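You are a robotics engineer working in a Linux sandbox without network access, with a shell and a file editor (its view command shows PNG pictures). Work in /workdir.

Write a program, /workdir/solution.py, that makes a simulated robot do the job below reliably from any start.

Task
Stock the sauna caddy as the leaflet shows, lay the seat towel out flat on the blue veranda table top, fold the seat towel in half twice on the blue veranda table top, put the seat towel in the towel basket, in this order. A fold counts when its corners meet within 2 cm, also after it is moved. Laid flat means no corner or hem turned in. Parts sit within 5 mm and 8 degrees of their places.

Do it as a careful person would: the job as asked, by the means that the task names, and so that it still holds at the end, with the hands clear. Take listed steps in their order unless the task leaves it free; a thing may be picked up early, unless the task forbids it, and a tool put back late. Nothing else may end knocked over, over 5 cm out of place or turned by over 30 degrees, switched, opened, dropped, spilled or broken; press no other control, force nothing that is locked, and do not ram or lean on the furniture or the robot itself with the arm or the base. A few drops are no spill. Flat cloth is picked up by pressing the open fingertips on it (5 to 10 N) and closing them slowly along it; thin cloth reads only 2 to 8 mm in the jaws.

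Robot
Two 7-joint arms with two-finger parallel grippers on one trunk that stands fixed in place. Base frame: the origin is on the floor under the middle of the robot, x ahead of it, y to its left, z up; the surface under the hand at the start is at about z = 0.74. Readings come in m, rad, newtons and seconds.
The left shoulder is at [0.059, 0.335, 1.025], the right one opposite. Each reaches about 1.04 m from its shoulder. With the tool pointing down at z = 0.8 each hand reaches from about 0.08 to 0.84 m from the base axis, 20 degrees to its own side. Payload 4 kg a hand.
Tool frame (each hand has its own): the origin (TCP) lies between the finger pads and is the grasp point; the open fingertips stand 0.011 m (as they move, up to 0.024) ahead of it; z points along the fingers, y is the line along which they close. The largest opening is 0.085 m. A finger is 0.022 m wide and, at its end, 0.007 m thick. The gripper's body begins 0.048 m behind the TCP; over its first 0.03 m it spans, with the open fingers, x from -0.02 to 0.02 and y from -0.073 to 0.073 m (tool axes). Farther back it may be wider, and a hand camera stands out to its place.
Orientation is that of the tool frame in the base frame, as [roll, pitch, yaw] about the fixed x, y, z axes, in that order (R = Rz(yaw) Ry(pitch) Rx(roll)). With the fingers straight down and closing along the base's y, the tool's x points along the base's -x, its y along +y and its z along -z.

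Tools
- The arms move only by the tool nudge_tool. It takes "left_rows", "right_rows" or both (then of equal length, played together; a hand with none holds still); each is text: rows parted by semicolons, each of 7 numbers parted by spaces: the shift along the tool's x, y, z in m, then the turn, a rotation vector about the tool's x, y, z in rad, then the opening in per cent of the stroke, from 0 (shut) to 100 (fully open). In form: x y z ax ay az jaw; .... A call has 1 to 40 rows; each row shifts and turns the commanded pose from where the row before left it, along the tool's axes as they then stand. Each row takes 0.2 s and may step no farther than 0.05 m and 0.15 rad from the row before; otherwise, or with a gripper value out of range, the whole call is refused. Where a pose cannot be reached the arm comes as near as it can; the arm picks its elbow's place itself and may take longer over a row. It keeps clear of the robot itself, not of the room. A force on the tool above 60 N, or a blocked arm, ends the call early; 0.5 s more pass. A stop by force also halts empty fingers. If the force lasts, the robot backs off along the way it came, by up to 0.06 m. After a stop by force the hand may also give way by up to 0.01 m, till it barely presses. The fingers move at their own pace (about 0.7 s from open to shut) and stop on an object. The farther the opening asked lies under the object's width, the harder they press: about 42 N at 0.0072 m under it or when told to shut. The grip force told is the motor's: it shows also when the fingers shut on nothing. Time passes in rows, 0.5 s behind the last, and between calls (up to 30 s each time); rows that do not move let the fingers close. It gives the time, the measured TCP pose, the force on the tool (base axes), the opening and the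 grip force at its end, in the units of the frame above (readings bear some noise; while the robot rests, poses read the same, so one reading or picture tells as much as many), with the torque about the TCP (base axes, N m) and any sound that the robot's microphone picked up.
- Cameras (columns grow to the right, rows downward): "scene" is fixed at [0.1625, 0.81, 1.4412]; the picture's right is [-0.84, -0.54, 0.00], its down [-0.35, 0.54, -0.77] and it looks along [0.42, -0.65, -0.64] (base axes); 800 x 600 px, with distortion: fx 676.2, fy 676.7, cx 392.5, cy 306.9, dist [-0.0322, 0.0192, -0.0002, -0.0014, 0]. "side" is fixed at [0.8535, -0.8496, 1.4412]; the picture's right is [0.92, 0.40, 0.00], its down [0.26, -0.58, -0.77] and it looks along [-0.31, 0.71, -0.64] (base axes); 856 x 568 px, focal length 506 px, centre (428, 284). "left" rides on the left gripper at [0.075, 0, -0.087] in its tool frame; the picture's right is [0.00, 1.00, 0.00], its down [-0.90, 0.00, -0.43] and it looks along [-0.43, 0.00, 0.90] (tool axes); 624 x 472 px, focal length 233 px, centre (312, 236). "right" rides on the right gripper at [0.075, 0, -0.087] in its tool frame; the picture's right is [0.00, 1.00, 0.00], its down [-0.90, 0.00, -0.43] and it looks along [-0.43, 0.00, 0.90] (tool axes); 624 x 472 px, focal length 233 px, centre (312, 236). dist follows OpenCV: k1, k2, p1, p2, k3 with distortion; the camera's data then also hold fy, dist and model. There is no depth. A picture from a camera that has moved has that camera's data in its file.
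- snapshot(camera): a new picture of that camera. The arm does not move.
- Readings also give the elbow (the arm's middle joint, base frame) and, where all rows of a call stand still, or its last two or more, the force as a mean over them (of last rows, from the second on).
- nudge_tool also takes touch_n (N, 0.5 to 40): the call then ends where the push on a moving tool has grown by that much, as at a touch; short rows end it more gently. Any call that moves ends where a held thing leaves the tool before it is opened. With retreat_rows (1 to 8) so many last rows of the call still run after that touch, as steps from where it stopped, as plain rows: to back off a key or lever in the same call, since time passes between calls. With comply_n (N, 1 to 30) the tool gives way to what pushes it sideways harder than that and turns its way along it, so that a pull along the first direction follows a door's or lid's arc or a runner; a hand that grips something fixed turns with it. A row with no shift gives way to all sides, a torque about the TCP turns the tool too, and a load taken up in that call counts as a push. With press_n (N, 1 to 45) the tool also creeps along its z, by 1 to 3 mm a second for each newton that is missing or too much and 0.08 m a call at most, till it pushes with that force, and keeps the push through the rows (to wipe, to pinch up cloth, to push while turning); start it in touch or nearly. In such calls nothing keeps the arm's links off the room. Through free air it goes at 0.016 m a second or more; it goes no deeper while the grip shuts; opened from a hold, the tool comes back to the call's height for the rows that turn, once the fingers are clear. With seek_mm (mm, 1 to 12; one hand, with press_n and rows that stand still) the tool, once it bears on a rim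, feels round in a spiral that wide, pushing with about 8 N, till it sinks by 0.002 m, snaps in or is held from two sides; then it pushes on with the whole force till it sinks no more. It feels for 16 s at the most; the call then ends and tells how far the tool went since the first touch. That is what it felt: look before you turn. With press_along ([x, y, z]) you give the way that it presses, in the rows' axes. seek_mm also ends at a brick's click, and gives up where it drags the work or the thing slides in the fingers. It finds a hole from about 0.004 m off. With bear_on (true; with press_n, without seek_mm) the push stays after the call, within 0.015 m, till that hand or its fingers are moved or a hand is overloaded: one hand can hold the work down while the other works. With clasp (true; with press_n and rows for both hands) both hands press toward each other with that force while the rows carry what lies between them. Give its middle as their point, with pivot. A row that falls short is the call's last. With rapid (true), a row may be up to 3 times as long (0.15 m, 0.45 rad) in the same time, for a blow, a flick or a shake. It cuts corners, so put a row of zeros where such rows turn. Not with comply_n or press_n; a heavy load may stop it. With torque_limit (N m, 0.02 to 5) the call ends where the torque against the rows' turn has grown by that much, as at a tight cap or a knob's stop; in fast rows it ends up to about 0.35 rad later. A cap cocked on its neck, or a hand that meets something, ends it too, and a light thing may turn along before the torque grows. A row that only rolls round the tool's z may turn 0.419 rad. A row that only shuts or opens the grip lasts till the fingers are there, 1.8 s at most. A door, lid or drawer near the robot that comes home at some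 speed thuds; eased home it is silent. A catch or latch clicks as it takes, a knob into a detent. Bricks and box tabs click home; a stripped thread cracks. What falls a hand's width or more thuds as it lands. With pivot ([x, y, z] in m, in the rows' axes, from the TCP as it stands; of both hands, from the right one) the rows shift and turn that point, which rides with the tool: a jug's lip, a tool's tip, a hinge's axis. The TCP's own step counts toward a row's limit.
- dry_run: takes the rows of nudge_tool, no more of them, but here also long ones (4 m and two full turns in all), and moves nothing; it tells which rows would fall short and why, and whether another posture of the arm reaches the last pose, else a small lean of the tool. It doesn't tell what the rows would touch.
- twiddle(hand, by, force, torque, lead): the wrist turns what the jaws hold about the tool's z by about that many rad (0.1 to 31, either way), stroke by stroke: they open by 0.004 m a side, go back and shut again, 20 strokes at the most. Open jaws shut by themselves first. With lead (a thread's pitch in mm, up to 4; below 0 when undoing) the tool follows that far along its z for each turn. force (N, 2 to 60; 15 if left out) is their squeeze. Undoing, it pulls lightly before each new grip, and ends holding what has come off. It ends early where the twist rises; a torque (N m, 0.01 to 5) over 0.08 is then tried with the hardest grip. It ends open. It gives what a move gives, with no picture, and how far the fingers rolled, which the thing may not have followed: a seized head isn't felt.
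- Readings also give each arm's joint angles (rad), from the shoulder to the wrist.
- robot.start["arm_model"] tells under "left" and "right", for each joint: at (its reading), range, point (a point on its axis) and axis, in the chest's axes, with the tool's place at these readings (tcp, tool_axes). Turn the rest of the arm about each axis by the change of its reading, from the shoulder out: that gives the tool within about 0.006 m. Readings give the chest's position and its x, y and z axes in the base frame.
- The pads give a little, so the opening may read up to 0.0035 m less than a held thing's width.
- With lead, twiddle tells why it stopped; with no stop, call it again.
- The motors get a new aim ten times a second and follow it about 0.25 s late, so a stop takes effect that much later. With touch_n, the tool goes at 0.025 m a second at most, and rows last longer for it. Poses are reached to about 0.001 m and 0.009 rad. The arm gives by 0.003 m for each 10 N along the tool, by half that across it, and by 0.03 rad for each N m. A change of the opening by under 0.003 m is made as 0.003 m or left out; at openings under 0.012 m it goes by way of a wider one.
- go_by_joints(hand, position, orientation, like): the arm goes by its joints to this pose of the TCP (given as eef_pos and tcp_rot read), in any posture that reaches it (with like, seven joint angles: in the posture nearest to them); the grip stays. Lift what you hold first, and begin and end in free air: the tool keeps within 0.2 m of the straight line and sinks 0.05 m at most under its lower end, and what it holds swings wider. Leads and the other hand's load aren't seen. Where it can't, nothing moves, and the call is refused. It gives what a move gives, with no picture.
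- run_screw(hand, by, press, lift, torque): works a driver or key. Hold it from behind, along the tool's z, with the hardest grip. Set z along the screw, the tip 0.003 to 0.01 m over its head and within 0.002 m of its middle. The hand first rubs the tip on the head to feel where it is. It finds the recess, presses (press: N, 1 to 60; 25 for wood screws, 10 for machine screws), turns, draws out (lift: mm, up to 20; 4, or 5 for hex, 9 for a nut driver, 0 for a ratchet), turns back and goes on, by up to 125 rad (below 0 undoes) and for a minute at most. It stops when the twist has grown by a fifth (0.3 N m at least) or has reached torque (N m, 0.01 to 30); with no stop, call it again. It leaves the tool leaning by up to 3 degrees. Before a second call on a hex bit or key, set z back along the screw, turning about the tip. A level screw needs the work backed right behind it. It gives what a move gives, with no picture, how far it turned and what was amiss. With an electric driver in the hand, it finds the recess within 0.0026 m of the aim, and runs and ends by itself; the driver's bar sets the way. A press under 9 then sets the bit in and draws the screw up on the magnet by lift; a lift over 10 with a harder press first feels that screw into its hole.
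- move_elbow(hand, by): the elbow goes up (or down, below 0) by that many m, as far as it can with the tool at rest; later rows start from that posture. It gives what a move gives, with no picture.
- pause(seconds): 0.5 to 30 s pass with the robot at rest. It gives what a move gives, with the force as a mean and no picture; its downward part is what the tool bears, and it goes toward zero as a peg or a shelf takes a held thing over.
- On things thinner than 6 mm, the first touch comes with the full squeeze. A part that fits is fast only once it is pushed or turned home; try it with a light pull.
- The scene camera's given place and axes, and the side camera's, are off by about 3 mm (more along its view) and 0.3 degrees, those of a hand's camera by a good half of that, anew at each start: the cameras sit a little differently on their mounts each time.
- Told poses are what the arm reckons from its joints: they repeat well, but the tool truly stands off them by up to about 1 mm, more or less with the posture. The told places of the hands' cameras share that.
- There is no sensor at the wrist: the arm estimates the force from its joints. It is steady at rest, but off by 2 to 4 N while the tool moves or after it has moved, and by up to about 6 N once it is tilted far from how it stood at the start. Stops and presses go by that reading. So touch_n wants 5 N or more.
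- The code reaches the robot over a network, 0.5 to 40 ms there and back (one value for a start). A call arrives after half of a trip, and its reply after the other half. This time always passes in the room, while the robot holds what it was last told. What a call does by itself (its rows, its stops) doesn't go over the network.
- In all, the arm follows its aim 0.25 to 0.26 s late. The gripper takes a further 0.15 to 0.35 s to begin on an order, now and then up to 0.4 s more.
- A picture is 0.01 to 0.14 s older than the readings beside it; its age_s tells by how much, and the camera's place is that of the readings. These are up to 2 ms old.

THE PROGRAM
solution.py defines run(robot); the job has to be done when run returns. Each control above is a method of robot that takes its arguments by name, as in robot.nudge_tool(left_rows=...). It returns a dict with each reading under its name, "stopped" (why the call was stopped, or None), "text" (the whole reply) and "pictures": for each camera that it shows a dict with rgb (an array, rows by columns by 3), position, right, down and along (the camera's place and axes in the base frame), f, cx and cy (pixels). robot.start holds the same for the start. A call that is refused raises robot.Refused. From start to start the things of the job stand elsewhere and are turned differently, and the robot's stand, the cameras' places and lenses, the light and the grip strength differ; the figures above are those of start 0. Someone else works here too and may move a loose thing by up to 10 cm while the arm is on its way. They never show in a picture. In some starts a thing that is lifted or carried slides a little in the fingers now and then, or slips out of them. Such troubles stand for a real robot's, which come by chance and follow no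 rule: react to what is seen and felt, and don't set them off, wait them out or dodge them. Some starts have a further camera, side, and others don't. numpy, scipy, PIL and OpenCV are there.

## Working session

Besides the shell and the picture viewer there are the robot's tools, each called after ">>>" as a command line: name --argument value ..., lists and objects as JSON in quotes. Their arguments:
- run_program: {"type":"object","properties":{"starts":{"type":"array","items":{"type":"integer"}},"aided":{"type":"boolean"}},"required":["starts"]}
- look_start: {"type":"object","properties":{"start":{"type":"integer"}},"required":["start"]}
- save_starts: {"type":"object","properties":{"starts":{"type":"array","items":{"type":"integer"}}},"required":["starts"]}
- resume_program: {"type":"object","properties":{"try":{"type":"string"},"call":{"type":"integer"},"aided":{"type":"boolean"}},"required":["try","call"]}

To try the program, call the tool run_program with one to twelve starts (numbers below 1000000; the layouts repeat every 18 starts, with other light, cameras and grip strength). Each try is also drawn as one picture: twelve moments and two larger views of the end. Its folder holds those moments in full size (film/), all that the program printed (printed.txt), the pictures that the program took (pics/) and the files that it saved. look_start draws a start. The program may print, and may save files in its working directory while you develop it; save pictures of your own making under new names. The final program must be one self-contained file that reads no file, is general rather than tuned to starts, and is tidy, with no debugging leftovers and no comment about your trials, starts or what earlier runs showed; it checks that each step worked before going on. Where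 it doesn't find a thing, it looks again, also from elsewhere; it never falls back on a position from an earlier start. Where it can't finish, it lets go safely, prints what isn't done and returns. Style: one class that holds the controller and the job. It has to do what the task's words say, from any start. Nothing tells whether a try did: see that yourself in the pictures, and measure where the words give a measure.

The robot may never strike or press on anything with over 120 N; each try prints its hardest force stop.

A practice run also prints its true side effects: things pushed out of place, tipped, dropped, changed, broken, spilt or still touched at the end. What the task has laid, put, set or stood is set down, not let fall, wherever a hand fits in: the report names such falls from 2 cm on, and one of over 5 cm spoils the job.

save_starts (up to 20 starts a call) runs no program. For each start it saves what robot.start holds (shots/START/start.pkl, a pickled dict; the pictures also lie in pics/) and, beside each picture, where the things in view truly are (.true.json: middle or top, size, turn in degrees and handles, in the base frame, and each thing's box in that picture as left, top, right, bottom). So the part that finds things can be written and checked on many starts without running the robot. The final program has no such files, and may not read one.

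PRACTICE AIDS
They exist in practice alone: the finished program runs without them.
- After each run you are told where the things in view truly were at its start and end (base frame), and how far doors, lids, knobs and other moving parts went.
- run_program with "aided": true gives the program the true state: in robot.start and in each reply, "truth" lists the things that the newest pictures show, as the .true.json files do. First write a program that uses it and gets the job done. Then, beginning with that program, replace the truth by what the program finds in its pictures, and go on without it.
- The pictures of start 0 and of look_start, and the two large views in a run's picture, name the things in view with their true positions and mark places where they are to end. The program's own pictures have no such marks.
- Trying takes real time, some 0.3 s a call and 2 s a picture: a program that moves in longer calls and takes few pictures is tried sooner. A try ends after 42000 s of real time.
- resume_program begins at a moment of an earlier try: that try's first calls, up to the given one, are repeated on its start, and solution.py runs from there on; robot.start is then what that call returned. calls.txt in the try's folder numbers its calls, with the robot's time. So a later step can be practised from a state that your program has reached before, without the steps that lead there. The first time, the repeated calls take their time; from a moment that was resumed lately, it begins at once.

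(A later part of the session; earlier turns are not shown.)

```bash
cd /workdir/dev; sed -n 1,560p core.py
```

```text
"""Stock the sauna caddy, then spread the seat towel, fold it twice and put it in its basket."""
from collections import namedtuple
from itertools import product

import cv2
import numpy as np
from scipy.optimize import least_squares
from scipy.spatial.distance import cdist
from scipy.spatial.transform import Rotation

TABLE = 0.74
STROKE = 0.085
UP = np.array([0.0, 0.0, 1.0])
SIDE = {"left": 1.0, "right": -1.0}
OTHER = {"left": "right", "right": "left"}
SHOULDER = {"left": np.array([0.06, 0.335, 1.025]), "right": np.array([0.06, -0.335, 1.025])}
UPPER_ARM, FOREARM = 0.421, 0.314
POSTURE = [-0.2, 0.35, -0.5, 1.45, 0.2, 1.4, 2.4]

# A hand's pose. At yaw 0 the fingers close along y and the camera is on the robot's side;
# pitch leans the fingers away from the camera, roll leans them to the left.
Pose = namedtuple("Pose", "x y z yaw pitch roll gap", defaults=(0.0, 0.0, STROKE))

# Where both hands hold the towel: their middle, the fingertips' height over the table, the direction
# from the right hand to the left one, their distance, and how far the fingers lean forward across that line.
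Hold = namedtuple("Hold", "x y lift angle span tilt", defaults=(0.0,))

# A round part: its outline as (radius, height) from the foot up, the colour of each stretch of the
# outline and of the top, the height of the fingertips on it, and its hole in the caddy's axes.
Part = namedtuple("Part", "name outline colours tips hole")
CAN = ((0.024, 0), (0.0265, 0.004), (0.0265, 0.083), (0.024, 0.092))
BOTTLE = ((0.017, 0), (0.017, 0.033), (0.017, 0.055), (0.017, 0.063), (0.0105, 0.074), (0.0115, 0.077), (0.0115, 0.09))
POT = ((0.0205, 0), (0.0205, 0.04), (0.021, 0.041), (0.021, 0.052))
SOAP = ((0.022, 0), (0.023, 0.002), (0.023, 0.034), (0.0215, 0.036))
BRUSH = ((0.0225, 0), (0.0225, 0.015), (0.024, 0.017), (0.024, 0.03), (0.011, 0.037), (0.011, 0.052),
         (0.0155, 0.054), (0.0155, 0.062), (0.012, 0.066))
PARTS = (  # in the leaflet's order
    Part("first can", CAN, (None, "red", None, "metal"), 0.05, (-0.035, 0.12)),
    Part("second can", CAN, (None, "red", None, "metal"), 0.05, (0.035, 0.12)),
    Part("green bottle", BOTTLE, ("green", None, "green", "green", None, "black", "black"), 0.036, (0.035, 0.043)),
    Part("brown bottle", BOTTLE, ("brown", None, "brown", "brown", None, "black", "black"), 0.036, (-0.035, 0.043)),
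    Part("balm pot", POT, ("white", None, "blue", "blue"), 0.026, (0.035, -0.034)),
    Part("grey bottle", BOTTLE, ("grey", None, "grey", "grey", None, "black", "black"), 0.036, (-0.035, -0.034)),
    Part("soap", SOAP, (None, "yellow", None, "yellow"), 0.0215, (-0.035, -0.111)),
    Part("brush", BRUSH, (None,) + ("wood",) * 8, 0.0215, (0.035, -0.111)),
)
CADDY_SIZE = (0.144, 0.32)
CADDY_TOP = TABLE + 0.022
CADDY_FLOOR = TABLE + 0.008
HOLE_PLAY = 0.0015
TALLEST = TABLE + 0.1
LEAFLET = (0.181, 0.42, 0.265)  # depth, width and height of the leaning sheet
BASKET = (0.275, 0.225, 0.04)
TABLE_DEPTH = 0.69
TOWEL = (0.43, 0.33)
STRIPE_PITCH = 0.068
CELL = 0.0015  # the grain of the towel's maps
LEAN = 0.5  # how far the fingers lean forward as they let a pinch go, so that it unfolds outward
PIN = 0.072  # how far inside a tip the cloth is pinned for ironing
SKIM = 0.004  # how far over the cloth the ironing finger passes
HEAPED, SMOOTHED, HALVED, QUARTERED = range(4)
SQUARE = np.array([(-0.5, -0.5), (0.5, -0.5), (0.5, 0.5), (-0.5, 0.5)])

# Cloth as seen from above: its outline (counter-clockwise) and area, a map of its red stripes with the
# place of that map's first cell, and whether the picture's border cuts it.
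Cloth = namedtuple("Cloth", "outline area origin red cut")

# A hem as a polyline with the cloth on its left, the length of cloth that hangs from it, and how whole it looks.
Hem = namedtuple("Hem", "line drop merit")

# Colours as the middle and the spread of log(red / green), log(blue / green) and log(brightness).
COLOURS = {
    "table": ((-0.42, 0.26, -0.7), (0.14, 0.09, 0.6)), "black": ((0.06, -0.03, -1.45), (0.14, 0.12, 0.4)),
    "blue": ((-0.42, 0.41, -0.22), (0.15, 0.09, 0.25)), "brown": ((0.37, -0.28, -1.2), (0.14, 0.2, 0.4)),
    "green": ((-0.53, -0.42, -1.1), (0.16, 0.18, 0.45)), "grey": ((-0.02, 0.03, -0.8), (0.09, 0.08, 0.35)),
    "metal": ((0.32, -0.3, -0.55), (0.18, 0.24, 0.35)), "red": ((1.1, 0.27, -0.7), (0.35, 0.16, 0.4)),
    "white": ((0.02, -0.03, -0.45), (0.08, 0.08, 0.45)), "wood": ((0.33, -0.5, -0.3), (0.08, 0.11, 0.4)),
    "yellow": ((0.07, -0.52, -0.2), (0.09, 0.2, 0.3)),
}


def spin(angle):
    """The matrix that turns plane vectors by an angle."""
    c, s = np.cos(angle), np.sin(angle)
    return np.array([[c, -s], [s, c]])


def heading(angle):
    return np.stack([np.cos(angle), np.sin(angle)], -1)


def bearing(vector):
    return np.arctan2(vector[1], vector[0])


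def wrap(angle):
    return (angle + np.pi) % (2 * np.pi) - np.pi


def unit(vectors):
    return vectors / np.maximum(np.linalg.norm(vectors, axis=-1, keepdims=True), 1e-12)


def raised(points, z):
    """Plane points as space points at a height."""
    points = np.asarray(points, float)
    return np.concatenate([points, np.broadcast_to(z, points.shape[:-1])[..., None]], -1)


def tool_axes(pose):
    return Rotation.from_euler("ZYX", [pose.yaw, -pose.pitch, pose.roll]).as_matrix() * [-1, 1, -1]


def tip_reach(gap):
    """How far the fingertips stand ahead of the grasp point."""
    return np.sqrt(0.057 ** 2 - (max(gap, 0.0) / 2 - 0.005) ** 2) - 0.0325


def hand_boxes(gap):
    """The hand as boxes (low corner, high corner) in the tool's axes; the first six are the fingers."""
    tip, half = tip_reach(gap), max(gap, 0.0) / 2
    finger = [((-0.011, half, tip - 0.042), (0.011, half + 0.015, tip)),
              ((-0.02, half + 0.004, tip - 0.062), (0.02, half + 0.034, tip - 0.04)),
              ((-0.02, 0.0, -0.1), (0.02, 0.058 + half / 3, -0.048))]
    mirrored = [((a[0], -b[1], a[2]), (b[0], -a[1], b[2])) for a, b in finger]
    body = [((-0.058, -0.025, -0.12), (0.0, 0.025, -0.079)), ((-0.04, -0.04, -0.2), (0.04, 0.04, -0.098)),
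            ((0.066, -0.016, -0.115), (0.102, 0.016, -0.079)), ((0.0, -0.047, -0.175), (0.082, 0.047, -0.132))]
    return np.array(finger + mirrored + body)


def box_points(boxes, spacing):
    """Points that fill boxes, corners included."""
    clouds = []
    for low, high in boxes:
        ticks = [np.linspace(a, b, 2 + int((b - a) / spacing)) for a, b in zip(low, high)]
        clouds.append(np.stack(np.meshgrid(*ticks), -1).reshape(-1, 3))
    return np.vstack(clouds)


def radius(part):
    return max(r for r, _ in part.outline)


def height(part):
    return part.outline[-1][1]


def project(view, points):
    """Pixels (column, row) of space points."""
    local = (points - view["origin"]) @ view["axes"].T
    return view["centre"] + view["f"] * local[..., :2] / np.maximum(local[..., 2:], 1e-3)


def on_plane(view, pixels, z):
    """Where the sight lines through pixels meet a level plane."""
    rays = raised((np.asarray(pixels, float) - view["centre"]) / view["f"], 1.0) @ view["axes"]
    return (view["origin"] + rays * (z - view["origin"][2]) / rays[..., 2:])[..., :2]


def sample(image, pixels):
    """An image's values at pixels; zero outside it."""
    flat = np.ascontiguousarray(pixels, np.float32).reshape(-1, 2)
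    rows = -(-len(flat) // 1024)
    grid = np.resize(flat, (rows, 1024, 2))
    values = cv2.remap(image, grid, None, cv2.INTER_LINEAR, borderMode=cv2.BORDER_CONSTANT)
    return values.reshape(rows * 1024, -1)[:len(flat)].reshape(pixels.shape[:-1] + image.shape[2:])


def plane_grid(low, high, cell):
    """Plane points whose first index runs along x and whose second along y."""
    return np.stack(np.meshgrid(np.arange(low[0], high[0], cell), np.arange(low[1], high[1], cell), indexing="ij"), -1)


def remounted(view, mount):
    """The view with its camera shifted and turned on its mount."""
    told_origin, told_axes = view["told"]
    return dict(view, origin=told_origin + mount[:3] @ told_axes,
                axes=Rotation.from_rotvec(mount[3:]).as_matrix() @ told_axes)


def image_normals(view, points, tangents):
    """Pixels of points on an edge, and the edge's normals in the picture."""
    pixels = project(view, points)
    along = unit(project(view, points + 1e-4 * tangents) - pixels)
    return pixels, along[:, ::-1] * [-1, 1]


def caddy_edges():
    """Points on the edges of the caddy's top, and tangents that have the wood on their left."""
    points, tangents = [], []
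    corners = np.array([(-1, -1), (1, -1), (1, 1), (-1, 1)]) * CADDY_SIZE / 2
    for a, b in zip(corners, np.roll(corners, -1, 0)):
        shares = np.linspace(0.04, 0.96, int(np.linalg.norm(b - a) / 0.008))[:, None]
        points.append(a + shares * (b - a))
        tangents.append(unit(b - a) + 0 * shares)
    angles = np.linspace(0, 2 * np.pi, 24, endpoint=False)
    for part in PARTS:
        points.append(part.hole + (radius(part) + HOLE_PLAY) * heading(angles))
        tangents.append(heading(angles - np.pi / 2))
    return np.vstack(points), np.vstack(tangents)


def placed(frame, points):
    """Points given in the axes of a frame (x, y, yaw), in the base frame."""
    return frame[:2] + np.asarray(points) @ spin(frame[2]).T


def within(frame, points):
    """Points of the base frame in the axes of a frame."""
    return (np.asarray(points) - frame[:2]) @ spin(frame[2])


def part_contour(part, foot, axis, eye):
    """The edges of a part that show from an eye point: points and tangents."""
    r, h = np.array(part.outline).T
    toward = eye - foot
    across = toward - axis * (toward @ axis)
    u = unit(across + 1e-9 * np.cross(axis, [0.3, 0.5, 0.8]))
    v = np.cross(axis, u)
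    points, tangents = [], []
    angles = np.linspace(0, 2 * np.pi, 40, endpoint=False)[:, None]
    ring, round_ring = np.cos(angles) * u + np.sin(angles) * v, np.cos(angles) * v - np.sin(angles) * u
    slopes = np.arctan2(np.diff(r), np.diff(h))
    for i in range(len(r)):
        if i in (0, len(r) - 1) or slopes[i - 1] - slopes[i] > 0.2:
            points.append(foot + h[i] * axis + r[i] * ring)
            tangents.append(round_ring)
    for i in np.flatnonzero((np.abs(slopes) < 0.05) & (np.diff(h) > 0.005)):
        if np.linalg.norm(across) > r[i]:
            graze = np.arccos(r[i] / np.linalg.norm(across))
            levels = np.arange(h[i] + 0.002, h[i + 1], 0.004)[:, None]
            for angle in (graze, -graze):
                points.append(foot + levels * axis + r[i] * (np.cos(angle) * u + np.sin(angle) * v))
                tangents.append(axis + 0 * levels)
    points, tangents = np.vstack(points), np.vstack(tangents)
    sight = points[:, None] - foot + np.linspace(0.001, 0.1, 50)[:, None] * unit(eye - points)[:, None]
    level = sight @ axis
    spread = np.linalg.norm(sight - level[..., None] * axis, axis=-1)
    shown = ~np.any(spread < np.interp(level, h, r, left=0, right=0) - 0.0004, axis=1)
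    return points[shown], tangents[shown]


def likeness(view, colour):
    """How much each pixel looks like a colour rather than like the table or anything else (0 to 1)."""
    def density(name):
        middle, spread = np.float32(COLOURS[name])
        return np.exp(-0.5 * np.sum(((view["tint"] - middle) / spread) ** 2, axis=-1))

    if colour not in view:
        view[colour] = density(colour) / (density(colour) + (colour != "table") * density("table") + 0.05)
    return view[colour]


def part_skin(part):
    """Spots on a part: colour, radius, angle from the viewer's side, height, outward and upward normal."""
    spots = [(part.colours[-1], 0.65 * part.outline[-1][0], angle, height(part), 0.0, 1.0) for angle in range(6)]
    for (r0, h0), (r1, h1), colour in zip(part.outline, part.outline[1:], part.colours):
        length = np.hypot(r1 - r0, h1 - h0)
        for share in ((0.5,) if length < 0.02 else (0.2, 0.5, 0.8)) if colour else ():
            spots += [(colour, r0 + share * (r1 - r0), angle, h0 + share * (h1 - h0), (h1 - h0) / length, (r0 - r1) / length)
                      for angle in (-0.8, 0.0, 0.8)]
    return spots


def colour_match(views, part, feet):
    """How well the pictures show a part's colours where it would stand on each of the feet (0 to 1)."""
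    total, weights = 0.0, 0.0
    for view in views:
        toward = view["origin"] - feet
        azimuth, toward = np.arctan2(toward[..., 1], toward[..., 0]), unit(toward)
        for colour, r, angle, h, outward, upward in part_skin(part):
            out = heading(azimuth + angle)
            pixels = project(view, feet + raised(r * out, h))
            facing = np.maximum(np.sum(raised(outward * out, upward) * toward, axis=-1) - 0.15, 0)
            weight = facing * sample(view["free"], pixels) * (0.3 if colour in ("black", "metal") else 1.0)
            weight = weight * (sample(view["rgb"], pixels).min(-1) < 0.8)  # glare tells nothing
            total, weights = total + weight * sample(likeness(view, colour), pixels), weights + weight
    return (total + 0.3) / (weights + 1.0)


def ring_match(views, part, grid, cell):
    """How well the pictures show a part's top and widest rim as circles round each point of a grid."""
    total, weights = 0.0, 0.0
    for r, h in {part.outline[-1], max(part.outline)}:
        patch = plane_grid((-20 * cell,) * 2, (20.5 * cell,) * 2, cell)
        ring = np.exp(-0.5 * ((np.linalg.norm(patch, axis=-1) - r) / (0.6 * cell)) ** 2)
        ring, double = np.float32(ring / ring.sum()), np.float32(2 * np.arctan2(patch[..., 1], patch[..., 0]))
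        for view in views:
            pixels = project(view, raised(grid, TABLE + h))
            gx, gy = np.gradient(sample(view["soft"], pixels), axis=(0, 1))
            free = sample(view["free"], pixels)
            scale = free / (np.sum(gx * gx + gy * gy, axis=-1) + 0.03 ** 2)
            total = total + (cv2.filter2D(scale * np.sum(gx * gx - gy * gy, axis=-1), -1, ring * np.cos(double))
                             + cv2.filter2D(scale * np.sum(2 * gx * gy, axis=-1), -1, ring * np.sin(double)))
            weights = weights + cv2.filter2D(free, -1, ring)
    return total / (weights + 1.0)


def peaks(image, count, spacing):
    """Indices of an image's highest local maxima."""
    image = np.float32(image)
    found = np.argwhere(image == cv2.dilate(image, np.ones((2 * spacing + 1,) * 2, np.uint8)))
    return tuple(found[np.argsort(-image[tuple(found.T)])[:count]].T)


def edge_support(view, points, tangents, shifts):
    """How much of an outline, moved by each of the shifts, lies on the picture's edges, and how much is in view."""
    _, normals = image_normals(view, points, tangents)
    pixels = project(view, points + shifts[:, None])
    gx, gy = sample(view["gx"], pixels), sample(view["gy"], pixels)
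    across = np.linalg.norm(gx * normals[:, :1] + gy * normals[:, 1:], axis=-1)
    along = np.linalg.norm(gx * normals[:, 1:] - gy * normals[:, :1], axis=-1)
    strength = np.maximum(across - along, 0)
    free = sample(view["free"], pixels)
    return np.mean(free * strength / (strength + 0.04), axis=1), free.mean(1)


def locate_part(views, part, foot, span):
    """Lay an upright part's outline on the pictures' edges, up to a span from a foot. Returns foot and support."""
    for reach, cell in ((span, max(span / 12, 0.001)), (max(span / 10, 0.001), 0.00025)):
        shifts = raised(plane_grid((-reach, -reach), (reach + cell / 2,) * 2, cell).reshape(-1, 2), 0.0)
        on_edges, in_view = np.sum([edge_support(view, *part_contour(part, foot, UP, view["origin"]), shifts)
                                    for view in views], axis=0)
        support = on_edges / np.maximum(in_view, 0.4 * len(views))
        foot = foot + shifts[np.argmax(support)]
    return foot, support.max()


def rim(corners, count):
    """Points along a flat outline's sides, away from its corners, and directions that lead inward."""
    points, inward = [], []
    for a, b, c in zip(corners, np.roll(corners, -1, 0), np.roll(corners, -2, 0)):
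        shares = np.linspace(0.12, 0.88, count)[:, None]
        points.append(a + shares * (b - a))
        inward.append(unit(c - b) + 0 * shares)
    return np.vstack(points), np.vstack(inward)


def fit_outline(views, shade, corners, low, high):
    """The frame (x, y, yaw) between two bounds in which a light rectangle stands out best, and how well."""
    points, inward = rim(np.array(corners), 6)
    images = [shade(view["soft"]) for view in views]
    for cell in (0.012, 0.004, 0.0015):
        shifts = raised(plane_grid(low, high, cell).reshape(-1, 1, 2), 0.0)
        best = (-1.0, None)
        for yaw in np.arange(low[2], high[2], 5 * cell):
            turn = Rotation.from_rotvec(yaw * UP).as_matrix()
            total, weights = 0.0, 0.0
            for view, image in zip(views, images):
                inner, outer = (project(view, shifts + (points + way * (cell + 0.001) * inward) @ turn.T) for way in (1, -1))
                free = sample(view["free"], inner) * sample(view["free"], outer)
                total = total + np.sum(free * np.tanh(10 * (sample(image, inner) - sample(image, outer))), axis=1)
                weights = weights + free.sum(1)
            merit = total / (weights + 3.0 * len(views))
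            if merit.max() > best[0]:
                best = merit.max(), np.r_[shifts[np.argmax(merit), 0, :2], yaw]
        low, high = (best[1] + way * cell * np.array([1.2, 1.2, 6]) for way in (-1, 1))
    return best[1], best[0]


def find_leaflet(views):
    depth, width, top = LEAFLET
    corners = [(0, -width / 2, TABLE), (depth, -width / 2, TABLE + top), (depth, width / 2, TABLE + top), (0, width / 2, TABLE)]
    return fit_outline(views, lambda soft: soft.min(-1), corners, (0.5, -0.1, -0.4), (0.95, 0.7, 0.4))


def find_basket(views, low=(0.3, -0.65, -0.8), high=(0.8, -0.1, 0.8)):
    corners = np.array([(-0.5, -0.5, 1), (0.5, -0.5, 1), (0.5, 0.5, 1), (-0.5, 0.5, 1)]) * BASKET + TABLE * UP
    return fit_outline(views, lambda soft: soft[..., 0] - 0.5 * soft[..., 2], corners, low, high)


def warmth(view, grid, z=TABLE + 0.003):
    """For the points of a level grid: log(red / blue), log(red / green), red, and whether they are in view."""
    pixels = project(view, raised(grid, z))
    red, green, blue = np.moveaxis(np.log(sample(view["rgb"], pixels) + 0.02), -1, 0)
    return cv2.GaussianBlur(red - blue, (0, 0), 0.8), red - green, np.exp(red), sample(view["free"], pixels) > 0.5


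def table_front(view):
    """The x of the table's front edge, or None if too little of it shows."""
    grid = plane_grid((0.1, -0.4), (0.7, 0.4), 0.003)
    warm, _, _, shown = warmth(view, grid)
    blue = cv2.morphologyEx(np.uint8(shown & (warm < np.percentile(warm[shown], 8) + 0.3)), cv2.MORPH_OPEN, np.ones((9, 9)))
    first = blue.argmax(0)
    edge = grid[first[(first > 3) & shown[first - 3, np.arange(len(first))]], 0, 0]
    return np.percentile(edge, 30) if len(edge) > 40 else None


def map_cloth(view, grid, clear):
    """The largest red-striped thing that lies on the clear part of the blue table, or None."""
    warm, redness, light, shown = warmth(view, grid)
    clear = clear & shown
    table = np.percentile(warm[clear], 20) if clear.any() else 0.0
    other = clear & (warm > table + 0.35)
    if other.sum() < 3000:
        return None
    lit = light > 0.38 * np.percentile(light[other], 95)  # the table is warm too where it lies in deep shadow
    mask = np.uint8(clear & lit & (warm > 0.4 * table + 0.6 * np.median(warm[other & lit])))
    mask = cv2.morphologyEx(cv2.morphologyEx(mask, cv2.MORPH_CLOSE, np.ones((3, 3))), cv2.MORPH_OPEN, np.ones((2, 2)))
    stripes = redness > np.median(redness[other & lit]) + 0.35
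    contours = cv2.findContours(mask, cv2.RETR_EXTERNAL, cv2.CHAIN_APPROX_NONE)[0]
    for contour in sorted(contours, key=cv2.contourArea, reverse=True)[:3]:
        mask = cv2.drawContours(np.zeros_like(mask), [contour], 0, 1, cv2.FILLED)
        if np.sum(mask & stripes) > 100:
            return Cloth(grid[0, 0] + contour[:, 0, ::-1] * CELL, mask.sum() * CELL ** 2, grid[0, 0],
                         np.float32(mask & stripes), np.any(cv2.dilate(mask, np.ones((7, 7))) & ~shown))
    return None


def spaced(outline, step):
    """A closed outline's points at equal steps."""
    closed = np.vstack([outline, outline[:1]])
    way = np.r_[0, np.cumsum(np.linalg.norm(np.diff(closed, axis=0), axis=1))]
    ticks = np.arange(0, way[-1], step)
    return np.stack([np.interp(ticks, way, column) for column in closed.T], -1)


def vertices(outline, play):
    """The corners of the polygon that follows an outline within some play."""
    return cv2.approxPolyDP(np.float32(outline), play, True)[:, 0].astype(float)


def leftward(vector):
    return unit(vector)[..., ::-1] * [-1, 1]


def red_along(cloth, line, depths):
    """For points along a polyline with the cloth on its left: whether red lies at any of some depths inside."""
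    length = np.linalg.norm(np.diff(line, axis=0), axis=1).sum()
    probes = spaced(line, 0.002)[:int(length / 0.002) + 1, None] + np.array(depths)[:, None] * leftward(line[-1] - line[0])
    return sample(cloth.red, ((probes - cloth.origin) / CELL)[..., ::-1]).max(1) > 0.5


def leg(cloth, point, reach):
    """The way from a point of the outline to the one that lies a reach farther along it (or back, below 0)."""
    onward = np.roll(cloth.outline, -np.linalg.norm(cloth.outline - point, axis=1).argmin(), 0)[::int(np.sign(reach))]
    return onward[np.argmax(np.linalg.norm(onward - point, axis=1) > abs(reach))] - point


def bluntness(cloth, point, reaches):
    """How far the outline is from a square corner with straight legs at a point (rad)."""
    ahead, behind = (np.array([bearing(leg(cloth, point, way * reach)) for reach in reaches]) for way in (1, -1))
    return np.abs(wrap(behind[:, None] - ahead - np.pi / 2)).max()


def find_hems(cloth):
    """Stretches of the outline that look like hems; the stripes run along the short hems and across the long ones."""
    corners = vertices(cloth.outline, 0.003)
    blunt = np.array([min(bluntness(cloth, corner, (0.025, 0.06)), 1.0) for corner in corners])
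    hems = []
    for first in range(len(corners)):
        for count in range(2, min(len(corners), 10) + 1):
            chosen = (first + np.arange(count)) % len(corners)
            line = corners[chosen]
            chord = np.linalg.norm(line[-1] - line[0])
            if not 0.235 < chord < TOWEL[0] + 0.025 or np.any(unit(np.diff(line, axis=0)) @ unit(line[-1] - line[0]) < 0.7):
                continue
            flaws = 0.15 * blunt[chosen[[0, -1]]].sum() + 2 * np.abs((line - line[0]) @ leftward(line[-1] - line[0])).max()
            lined = red_along(cloth, line, np.arange(0.001, 0.022, 0.002)).mean()
            crossings = 0.002 * np.diff(np.flatnonzero(np.diff(np.int8(red_along(cloth, line, (0.012, 0.014)))) > 0))
            if lined > 0.8 and chord < TOWEL[1] + 0.025:
                hems.append(Hem(line, TOWEL[0], chord / TOWEL[1] - flaws - (1 - lined)))
            elif chord > 0.8 * TOWEL[0] and np.sum(np.abs(crossings - STRIPE_PITCH) < 0.007) >= 4:
                hems.append(Hem(line, TOWEL[1], chord / TOWEL[0] - flaws))
    return hems


def find_corners(cloth):
    """Places where the outline shows one of the towel's own corners, and the way from each into the cloth."""
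    found = []
    for point in vertices(cloth.outline, 0.003):
        ahead, behind = leg(cloth, point, 0.035), leg(cloth, point, -0.035)
        lined = [red_along(cloth, point + np.array(line), np.arange(0.001, 0.022, 0.002)).mean()
                 for line in ((0.15 * ahead, ahead), (behind, 0.15 * behind))]
        if bluntness(cloth, point, (0.018, 0.035)) < 0.45 and max(lined) > 0.85 and min(lined) < 0.7:
            found.append((point, unit(unit(ahead) + unit(behind))))
    return found


def find_tip(cloth, direction):
    """The outline's farthest point in a direction, and the way from there into the cloth."""
    tip = cloth.outline[np.argmax(cloth.outline @ direction)]
    ahead, behind = bearing(leg(cloth, tip, 0.035)), bearing(leg(cloth, tip, -0.035))
    return tip, heading(ahead + (behind - ahead) % (2 * np.pi) / 2)


def fit_sheet(cloth):
    """The four corners of straight sides laid along the outline, and how far the outline strays from them."""
    points = spaced(cloth.outline, 0.003)
    corners = cv2.boxPoints(cv2.minAreaRect(np.float32(points))).astype(float)
    for _ in range(3):
        normals = leftward(np.roll(corners, -1, 0) - corners)
        nearest = np.abs(np.sum((points[:, None] - corners) * normals, axis=-1)).argmin(1)
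        if np.bincount(nearest, minlength=4).min() < 5:
            break
        lines = np.array([cv2.fitLine(np.float32(1000 * points[nearest == side]), cv2.DIST_L1, 0, 0.01, 0.01)[:, 0]
                          for side in range(4)])
        normals = leftward(lines[:, :2])
        levels = np.sum(normals * lines[:, 2:], axis=1) / 1000
        corners = np.array([np.linalg.lstsq(normals[[side - 1, side]], levels[[side - 1, side]], rcond=None)[0]
                            for side in range(4)])
    strays = np.linalg.norm(spaced(corners, 0.002)[:, None] - points, axis=-1)
    return corners, max(strays.min(0).max(), strays.min(1).max())


def edges(corners, way):
    """A sheet's rear and front edge along a way, each from its right end to its left one."""
    pairs = np.split(corners[np.argsort(corners @ way)], 2)
    return np.array([pair[np.argsort(pair @ leftward(way))] for pair in pairs])


def inset(edge, distance):
    """The point of an edge at a distance from its start, or from its end if the distance is below 0."""
    return edge[int(distance < 0)] + distance * unit(edge[1] - edge[0])


def plan_tow(start, way, end, along, least_x):
    """A bent path that brings a towed sheet from pointing one way to pointing along another: points, and the sheet's turns."""
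    shares = np.linspace(0, 1, 25)[:, None]
    best = (np.inf, None)
    for reach, slip in product(np.arange(0.0, 0.35, 0.01), np.arange(0.4, 1.15, 0.1)):
        points = (1 - shares) ** 2 * start + 2 * shares * (1 - shares) * (end - reach * along @ spin(-slip)) + shares ** 2 * end
        turns = [0.0]
        for step in np.diff(points, axis=0):
            turns.append(turns[-1] + step @ leftward(way @ spin(-turns[-1])) / 0.2)
        miss = wrap(bearing(way) + turns[-1] - bearing(along))
        cost = miss ** 2 + 0.03 * slip ** 2 + 100 * max(0.0, min(least_x, start[0]) - points[:, 0].min()) ** 2
        if cost < best[0]:
            best = cost, (points, turns)
    return best[1]


def hold_between(left, right):
    """The hold whose fingertips are at two points, given as x, y and height over the table."""
    return Hold(*(left + right) / 2, np.pi / 2 + wrap(bearing(left - right) - np.pi / 2), np.linalg.norm(left - right))


def forward(hold):
    return heading(hold.angle - np.pi / 2)


def wrist(pose):
    return pose[:3] - 0.31 * tool_axes(pose)[:, 2]


def forearm(hand, pose):
    """Points along a forearm whose elbow is up."""
    arm = wrist(pose) - SHOULDER[hand]
    span = np.linalg.norm(arm)
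    along = min((span ** 2 + UPPER_ARM ** 2 - FOREARM ** 2) / (2 * span), UPPER_ARM)
    elbow = along * unit(arm) + np.sqrt(UPPER_ARM ** 2 - along ** 2) * unit(np.cross(arm, np.cross(UP, arm)))
    return SHOULDER[hand] + np.linspace(elbow, arm, 20)


def shifted(hold, step, rise=0.0):
    return hold._replace(x=hold.x + step[0], y=hold.y + step[1], lift=hold.lift + rise)


class SaunaJob:
    """The controller of both arms and the job that they do."""
```

```bash
cd /workdir/dev; sed -n 560,965p core.py
```

```text
    """The controller of both arms and the job that they do."""

    def __init__(self, robot):
        self.robot = robot
        self.state = robot.start
        self.mount = {hand: np.zeros(6) for hand in SIDE}
        self.goal = {hand: Pose(0, 0, 0, 0.0) for hand in SIDE}
        for hand in SIDE:
            self.resync(hand)
        self.caddy = None
        self.leaflet = None
        self.basket = None
        self.front = None
        self.site = None
        self.hold = None
        self.twist = {}
        self.last_held = np.zeros(2)
        self.flipped = False
        self.stalled = 0
        self.loose = {}
        self.stocked = []

    # ---- arms ----

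    def tool(self, hand):
        """The measured place and axes of a tool."""
        return (np.array(self.state[hand + "_eef_pos"]),
                Rotation.from_euler("xyz", self.state[hand + "_tcp_rot"]).as_matrix())

    def width(self, hand):
        return self.state[hand + "_gripper_width"]

    def resync(self, hand):
        """Take the measured pose as the hand's goal."""
        place, axes = self.tool(hand)
        yaw, pitch, roll = Rotation.from_matrix(axes * [-1, 1, -1]).as_euler("ZYX")
        old = self.goal[hand]
        self.goal[hand] = Pose(*place, old.yaw + wrap(yaw - old.yaw), -pitch, roll, old.gap)

    def move(self, paths, pace=0.045, rest=0, **options):
        """Lead each hand of `paths` through its list of poses. Returns whether they arrived."""
        rows = {hand: [] for hand in paths}
        at = {hand: self.tool(hand) for hand in paths}
        for leg in zip(*paths.values()):
            ends = dict(zip(paths, leg))
            count = max(int(np.ceil(max(np.linalg.norm(end[:3] - at[hand][0]) / pace,
                                        np.linalg.norm(np.subtract(end, self.goal[hand])[3:6]) / 0.12, 1)))
                        for hand, end in ends.items())
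            for hand, end in ends.items():
                begin = np.array(self.goal[hand])
                begin[:3] = at[hand][0]
                for share in np.arange(1, count + 1) / count:
                    pose = Pose(*(begin + share * (end - begin)))
                    place, axes = at[hand]
                    at[hand] = np.array(pose[:3]), tool_axes(pose)
                    step = np.r_[(at[hand][0] - place) @ axes, Rotation.from_matrix(axes.T @ at[hand][1]).as_rotvec()]
                    rows[hand].append((step, end.gap))
                self.goal[hand] = end
        for hand in paths:
            rows[hand] += [(np.zeros(6), self.goal[hand].gap)] * rest
        for first in range(0, len(rows[hand]), 40):
            texts = {hand + "_rows": "; ".join(" ".join(f"{v:.5f}" for v in step) + f" {100 * np.clip(gap / STROKE, 0, 1):.1f}"
                                               for step, gap in rows[hand][first:first + 40]) for hand in paths}
            self.state = self.robot.nudge_tool(**texts, **options)
            if self.state["stopped"] or "out of reach" in self.state["text"]:
                break
        arrived = not self.state["stopped"]
        for hand in paths:
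            place, axes = self.tool(hand)
            miss = np.linalg.norm(place - at[hand][0])
            if self.state["stopped"] or miss > 0.01 or Rotation.from_matrix(axes.T @ at[hand][1]).magnitude() > 0.025:
                self.resync(hand)
            arrived = arrived and miss < 0.015
        return arrived

    def go(self, hand, *poses, **options):
        return self.move({hand: poses}, **options)

    def rise(self, hand, z):
        if self.goal[hand].z < z:
            self.go(hand, self.goal[hand]._replace(z=z))

    def set_gap(self, hand, gap, rest=1):
        """Move only the fingers."""
        self.goal[hand] = self.goal[hand]._replace(gap=gap)
        row = f"0 0 0 0 0 0 {100 * np.clip(gap / STROKE, 0, 1):.1f}"
        self.state = self.robot.nudge_tool(**{hand + "_rows": "; ".join([row] * (1 + rest))})

    def wrist_yaw(self, hand, place, yaw):
        """The turn equal to yaw that the wrist can reach at a place, and how far it is from the wrist's ends."""
        azimuth = bearing(np.subtract(place[:2], SHOULDER[hand][:2]))
        wound = (SIDE[hand] * (yaw - azimuth) + 0.3) % (2 * np.pi) - 0.3
        return azimuth + SIDE[hand] * wound, min(wound - 0.12, 5.45 - wound)

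    def spare_reach(self, hand, pose):
        """How far a pose lies inside what the arm's length and the wrist's bend allow."""
        arm = wrist(pose) - SHOULDER[hand]
        span = np.linalg.norm(arm)
        slant = np.arccos(np.clip((span ** 2 + FOREARM ** 2 - UPPER_ARM ** 2) / (2 * span * FOREARM), -1, 1))
        return min(0.728 - span, span - 0.245, 0.2 * (1.95 + slant - np.arccos(arm @ tool_axes(pose)[:, 2] / span)))

    def park_pose(self, hand):
        return Pose(0.4, 0.3 * SIDE[hand], 1.12, 0.2 * SIDE[hand], gap=self.goal[hand].gap)

    def home(self, hand):
        """Go to the parking place in the usual posture."""
        pose = self.park_pose(hand)
        self.rise(hand, 1.05)
        self.state = self.robot.go_by_joints(hand=hand, position=list(pose[:3]), like=POSTURE,
                                             orientation=Rotation.from_matrix(tool_axes(pose)).as_euler("xyz").tolist())
        self.goal[hand] = pose
        self.resync(hand)

    # ---- pictures ----

    def look(self, hand):
        """A picture from a hand's camera, with its gradients and a mask of what the fingers leave free."""
        picture = self.robot.snapshot(camera=hand)["pictures"][hand]
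        return self.make_view(hand, picture, self.tool(hand), self.width(hand))

    def make_view(self, hand, picture, tool, gap):
        rgb = np.asarray(picture["rgb"], np.float32) / 255
        told = np.array(picture["position"]), np.array([picture[key] for key in ("right", "down", "along")])
        view = remounted(dict(hand=hand, rgb=rgb, told=told, f=picture["f"], tool=tool,
                              centre=np.array([picture["cx"], picture["cy"]]) - 0.5), self.mount[hand])
        soft = view["soft"] = cv2.GaussianBlur(np.sqrt(rgb), (0, 0), 0.7)
        view["gx"], view["gy"] = (cv2.Sobel(soft, cv2.CV_32F, *order) / 8 for order in ((1, 0), (0, 1)))
        logs = np.log(soft ** 2 + 0.02)
        view["tint"] = np.dstack([logs[..., 0] - logs[..., 1], logs[..., 2] - logs[..., 1], logs.max(-1)])
        free = np.ones(rgb.shape[:2], np.float32)
        for box in hand_boxes(gap)[:6]:
            corners = project(view, tool[0] + box_points([box], 1.0) @ tool[1].T)
            cv2.fillConvexPoly(free, cv2.convexHull(corners.astype(np.int32)), 0)
        view["free"] = cv2.erode(free, np.ones((9, 9), np.uint8), borderType=cv2.BORDER_CONSTANT, borderValue=0)
        return view

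    # ---- the caddy ----

    def spot_caddy(self, view):
        """The caddy's frame by a match of its light top and dark holes, and how good the match is."""
        cell = 0.004
        grid = plane_grid(view["origin"][:2] - 0.6, view["origin"][:2] + 0.6, cell)
        pixels = project(view, raised(grid, CADDY_TOP))
        red = np.sqrt(cv2.GaussianBlur(view["rgb"][..., 0], (0, 0), 1.0))
        free = sample(view["free"], pixels)
        image = free * sample(red, pixels) + (1 - free) * 0.6
        patch = plane_grid((-0.184, -0.184), (0.186, 0.186), cell)
        best = (-1.0, None)
        for yaw in np.arange(0, 2 * np.pi, np.pi / 36):
            local = patch @ spin(yaw)
            outside = (np.abs(local) - np.array(CADDY_SIZE) / 2).max(-1)
            wood = outside < 0
            for part in PARTS:
                wood &= np.linalg.norm(local - part.hole, axis=-1) > radius(part) + HOLE_PLAY
            counted = (outside < 0.012).astype(np.float32)
            stencil = counted * (wood - wood.sum() / counted.sum()).astype(np.float32)
            total, squares = (cv2.filter2D(values, -1, counted) for values in (image, image ** 2))
            spread = np.sqrt(np.maximum(squares - total ** 2 / counted.sum(), 0) + 0.002 * counted.sum())
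            match = cv2.filter2D(image, -1, stencil) / (spread * np.linalg.norm(stencil))
            peak = np.unravel_index(np.argmax(match), match.shape)
            if match[peak] > best[0]:
                best = match[peak], np.r_[grid[peak], yaw]
        return best[1], best[0]

    def caddy_hits(self, view, frame, reach):
        """Where the caddy's edges show near their expected pixels: indices, pixels and normals."""
        points, tangents = caddy_edges()
        pixels, normals = image_normals(view, raised(placed(frame, points), CADDY_TOP), raised(tangents @ spin(frame[2]).T, 0))
        offsets = np.arange(-reach - 1, reach + 1.01, 0.5)
        lines = pixels[:, None] + offsets[:, None] * normals[:, None]
        profile = sample(cv2.GaussianBlur(view["rgb"][..., 0], (0, 0), 0.6), lines)
        fall = profile[:, :-2] - profile[:, 2:]
        peak = 1 + np.argmax(fall[:, 1:-1], axis=1)
        before, at, after = (fall[np.arange(len(fall)), peak + k] for k in (-1, 0, 1))
        offset = offsets[peak + 1] + 0.25 * np.clip((after - before) / np.maximum(2 * at - before - after, 1e-6), -1, 1)
        clear = sample(view["free"], lines).min(1) > 0.5
        found = np.flatnonzero(clear & (at > 0.02) & (at >= before) & (at >= after))
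        return found, (pixels + offset[:, None] * normals)[found], normals[found], clear.sum()

    def fit_caddy(self, views, frame, reaches=(5, 2.5, 1.5), calibrate=False):
        """Fit the caddy's frame to its edges, and the camera's mount too if asked. Returns frame and support."""
        hand, points = views[0]["hand"], caddy_edges()[0]
        values = np.r_[frame, 0.0, self.mount[hand]]
        free = 10 if calibrate else 4
        doubt = np.r_[0.02, 0.02, 0.2, 0.3, 0.002, 0.002, 0.004, [0.004] * 3]
        expected = np.r_[frame, np.zeros(7)]

        def misses(trial, hits, softness):
            trial = np.r_[trial, values[free:]]
            rims = raised(placed(trial, points), CADDY_TOP)
            gaps = np.concatenate([((project(remounted(view, trial[4:]), rims[found]) - pixels) * normals).sum(1) + trial[3]
                                   for view, (found, pixels, normals, _) in zip(views, hits)])
            return np.r_[gaps / (1 + (gaps / softness) ** 2) ** 0.35, 0.6 * ((trial - expected) / doubt)[:free]]

        for reach in reaches:
            hits = [self.caddy_hits(remounted(view, values[4:]), values, reach) for view in views]
            fit = least_squares(misses, values[:free], args=(hits, reach / 4), x_scale=doubt[:free], max_nfev=15)
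            values[:free] = fit.x
        support = np.sum(np.abs(misses(fit.x, hits, np.inf)[:-free]) < 0.7) / max(sum(hit[3] for hit in hits), 60)
        if calibrate and support > 0.5 and np.all(np.abs(values[4:]) < 4 * doubt[4:]):
            self.mount[hand] = values[4:]
        return values[:3], support

    def find_caddy(self, view):
        """The caddy's frame in a picture, tried both ways round, and its support."""
        frame = self.spot_caddy(view)[0]
        flipped = np.r_[placed(frame, (0, 0.009)), frame[2] + np.pi]
        guesses = [frame, flipped] + ([] if self.caddy is None else [self.caddy])
        return max((self.fit_caddy([view], guess) for guess in guesses), key=lambda fit: fit[1])

    def calibrate(self, views):
        """See the caddy from three more sides, to learn its place and how the left camera truly sits."""
        views = list(views)
        base = self.wrist_yaw("left", self.caddy, bearing(self.caddy[:2] - SHOULDER["left"][:2]) + 0.25)[0]
        for turn, z in ((0.0, 0.97), (1.5, 0.92), (3.0, 0.95)):
            self.go("left", Pose(*self.caddy[:2], z, base + turn), rest=2)
            views.append(self.look("left"))
        frame, support = self.fit_caddy(views, self.caddy, (8, 4, 2, 1.5), calibrate=True)
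        self.note("calibrated", frame, support, self.mount["left"] * 1000)
        if self.mount["left"].any():
            self.caddy = frame

    # ---- picking and placing ----

    def obstacles(self, spared):
        """All but one part, as upright posts: rows of x, y, radius, top."""
        posts = [(*place, radius(part), TABLE + height(part)) for part, place in self.loose.items() if part != spared]
        posts += [(*placed(self.caddy, part.hole), radius(part), CADDY_FLOOR + height(part))
                  for part in self.stocked if part != spared]
        if self.leaflet is not None:
            face = plane_grid((0.0, -0.21), (0.181, 0.211), 0.015).reshape(-1, 2)
            posts += list(np.c_[placed(self.leaflet, face), np.full(len(face), 0.01), TABLE + 0.015 + 1.45 * face[:, 0]])
        if self.basket is not None:
            posts += [(*place, 0.005, TABLE + BASKET[2]) for place in spaced(placed(self.basket, SQUARE * BASKET[:2]), 0.01)]
            posts += [(*place, 0.003, CADDY_TOP) for place in spaced(placed(self.caddy, SQUARE * CADDY_SIZE), 0.01)]
        return np.array(posts).reshape(-1, 4)

    def clearance(self, pose, cloud, posts):
        """The least distance between a hand's points at a pose and the posts."""
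        points = pose[:3] + cloud @ tool_axes(pose).T
        beside = np.linalg.norm(points[:, None, :2] - posts[:, :2], axis=-1) - posts[:, 2]
        return np.maximum(beside, points[:, None, 2] - posts[:, 3]).min(initial=1.0)

    def plan_grip(self, part, foot, pitches, play):
        """The pose in which the left hand best holds a part that stands at a place."""
        gap = 2 * radius(part) + 2 * play
        cloud = np.vstack([box_points(hand_boxes(gap)[:6], 0.012), box_points(hand_boxes(gap)[6:], 0.025)])
        posts = self.obstacles(part)
        posts = posts[np.linalg.norm(posts[:, :2] - foot[:2], axis=1) < 0.2]
        best = (-np.inf, None)
        for pitch in pitches:
            level = foot[2] + part.tips + 0.011 * abs(np.sin(pitch)) + tip_reach(2 * radius(part)) * np.cos(pitch)
            for angle in np.arange(0, 2 * np.pi, np.pi / 24):
                yaw, slack = self.wrist_yaw("left", foot, angle)
                pose = Pose(*foot[:2], level, yaw, pitch, 0.0, gap)
                spare = self.spare_reach("left", pose._replace(z=level + TALLEST + 0.02 - TABLE))
                if slack > 0 and spare > 0:
                    merit = (min(self.clearance(pose, cloud, posts), 0.018) - 0.012 * abs(pitch)
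                             - 0.0008 * abs(yaw - self.goal["left"].yaw) - 0.0004 * abs(yaw - 1.5))
                    if merit > best[0]:
                        best = merit, pose
        return best[1]

    def survey(self, turn):
        """Pictures of the table's left half; each turn takes them from other places."""
        views = []
        dx, dy = 0.05 * min(turn, 1) * heading(2.4 * turn)
        self.home("left")
        for x, y, pitch in ((0.38, 0.42, 0.2), (0.35, 0.26, 0.1), (0.38, 0.06, 0.2), (0.57, 0.1, 0.0), (0.58, 0.42, 0.0)):
            place = np.array([x + dx, y + dy])
            self.go("left", Pose(*place, 1.07, max(bearing(place - SHOULDER["left"][:2]) + 0.25, 0.0), pitch), rest=1)
            views.append(self.look("left"))
        return views

    def find_parts(self, views):
        """Note where the parts stand that are not yet in the caddy."""
        grid = plane_grid((0.18, -0.25), (0.9, 0.76), 0.002)
        taken = (np.abs(within(self.caddy, grid)) < np.add(CADDY_SIZE, 0.03) / 2).all(-1)
        if self.leaflet is not None:
            local = within(self.leaflet, grid)
            taken |= (local[..., 0] > -0.01) & (np.abs(local[..., 1]) < LEAFLET[1] / 2)
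        guesses = []
        for part in PARTS:
            if part not in self.stocked:
                rings = ring_match(views, part, grid, 0.002) * ~taken
                best = peaks(rings, 60, 5)
                feet = raised(grid[best], TABLE)
                for foot in feet[np.argsort(-rings[best] * (0.15 + colour_match(views, part, feet)))[:5]]:
                    foot, support = locate_part(views, part, foot, 0.005)
                    guesses.append((support ** 2 * colour_match(views, part, foot[None])[0], support, part, foot[:2]))
        self.loose = {}
        for merit, support, part, place in sorted(guesses, key=lambda guess: -guess[0]):
            apart = all(np.linalg.norm(place - other) > 0.03 for other in self.loose.values())
            if part not in self.loose and apart and support > 0.3 and merit > 0.035:
                self.loose[part] = place
                self.note("found", part.name, place, round(support, 2), round(merit, 3))

    def take_stock(self, turn):
        """Find the caddy, the leaflet and the loose parts. Returns whether the caddy was found."""
        views = self.survey(turn)
        leaflet, contrast = find_leaflet(views)
        if contrast > 0.3:
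            self.leaflet = leaflet
        caddy, support = max((self.find_caddy(view) for view in (views[0], views[-1])), key=lambda fit: fit[1])
        self.note("leaflet", leaflet, round(contrast, 2), "caddy", caddy, round(support, 2))
        if support < 0.45:
            return False
        self.caddy = caddy
        if not self.mount["left"].any():
            self.calibrate([views[0], views[-1]])
            views = [remounted(view, self.mount["left"]) for view in views]
        self.find_parts(views)
        return True

    def holds(self, part):
        return abs(self.width("left") - 2 * radius(part) + 0.001) < 0.0035

    def pick(self, part):
        """Grip a standing part. Returns the hand's pose, or None if the part is not where it was."""
        foot = raised(self.loose[part], TABLE)
        grip = self.plan_grip(part, foot, (0.0, 0.2, -0.2, 0.35, -0.35), 0.008)
        if grip is None:
            return None
        hover = grip._replace(z=TALLEST + 0.045 + 0.04 * abs(grip.pitch))
        now = self.goal["left"]
        self.go("left", now._replace(z=max(now.z, hover.z)), hover, rest=1)
        seen, support = locate_part([self.look("left")], part, foot, 0.012)
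        self.note("hover", part.name, np.round(grip, 3), np.round((seen - foot) * 1000, 1), round(support, 2))
        if support < 0.3:
            return None
        grip = grip._replace(x=seen[0], y=seen[1])
        self.go("left", grip._replace(z=hover.z - 0.015))
        if self.go("left", grip, touch_n=8):
            self.set_gap("left", 2 * radius(part) - 0.006)
            self.note("shut", self.width("left"), self.state["left_finger_force"])
            if self.holds(part):
                return self.goal["left"]
            self.set_gap("left", grip.gap)
        self.go("left", self.goal["left"]._replace(z=hover.z))
        return None

    def check_caddy(self):
        """Look whether the caddy still stands where it stood, and follow it if it has moved a little."""
        frame, support = self.fit_caddy([self.look("left")], self.caddy, (4, 2, 1.5))
        self.note("caddy", np.round((frame - self.caddy) * 1000, 1), round(support, 2))
        if support > 0.4:
            self.caddy = frame
        return support > 0.25 and np.linalg.norm(frame[:2] - self.caddy[:2]) < 0.0015

    def seat(self, part, pose):
        """Lower the held part into its hole, feeling round it if the part meets the rim."""
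        hole = placed(self.caddy, part.hole)
        for offset in ((0, 0), (0.002, 0), (-0.002, 0), (0, 0.002), (0, -0.002), (0.004, 0), (-0.004, 0)):
            x, y = placed(np.r_[hole, pose.yaw], offset)
            aim = pose._replace(x=x, y=y)
            self.go("left", self.goal["left"]._replace(z=pose.z + 0.024), aim._replace(z=pose.z + 0.024), rest=1)
            self.go("left", aim._replace(z=pose.z - 0.004), touch_n=6)
            self.note("down", offset, np.round((self.tool("left")[0] - aim[:3]) * 1000, 1))
            if self.tool("left")[0][2] < pose.z + 0.011:
                return True
        return False

    def let_go(self, part):
        self.set_gap("left", 2 * radius(part) + 0.008)
        self.rise("left", TALLEST + 0.045 + 0.04 * abs(self.goal["left"].pitch))

    def stock(self, part):
        """Move a part from the table to its hole. Returns whether it sits there."""
        grip = self.pick(part)
        if grip is None:
            return False
        hole = raised(placed(self.caddy, part.hole), CADDY_FLOOR)
        pose = self.plan_grip(part, hole, (grip.pitch,), 0.004)
        lifted = grip._replace(z=grip.z + TALLEST + 0.012 - TABLE)
        if pose is not None and self.go("left", lifted) and self.holds(part):
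            pose = pose._replace(gap=grip.gap)
            if self.go("left", pose._replace(z=lifted.z), rest=1) and self.holds(part) and self.check_caddy():
                x, y = placed(self.caddy, part.hole)
                self.go("left", pose._replace(x=x, y=y, z=pose.z + 0.035), rest=1)
                if self.holds(part) and self.check_caddy() and self.seat(part, pose):
                    self.let_go(part)
                    hole[:2] = placed(self.caddy, part.hole)
                    seen, support = locate_part([self.look("left")], part, hole, 0.006)
                    self.note("after", np.round((seen - hole) * 1000, 1), round(support, 2))
                    return support > 0.25
        if self.holds(part):
            self.go("left", self.goal["left"]._replace(z=lifted.z), lifted, grip._replace(z=grip.z + 0.02))
            self.go("left", grip._replace(z=grip.z - 0.004), touch_n=6)
        self.let_go(part)
        return False

    def stock_caddy(self):
        """Put the parts in their holes in the leaflet's order, looking anew after each setback."""
        for turn in range(10):
            if self.take_stock(turn):
                for part in PARTS[len(self.stocked):]:
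                    if part not in self.loose or not self.stock(part):
                        self.note("SETBACK", part.name)
                        break
                    del self.loose[part]
                    self.stocked.append(part)
                else:
                    return True
        return False

    # ---- seeing the towel ----
```

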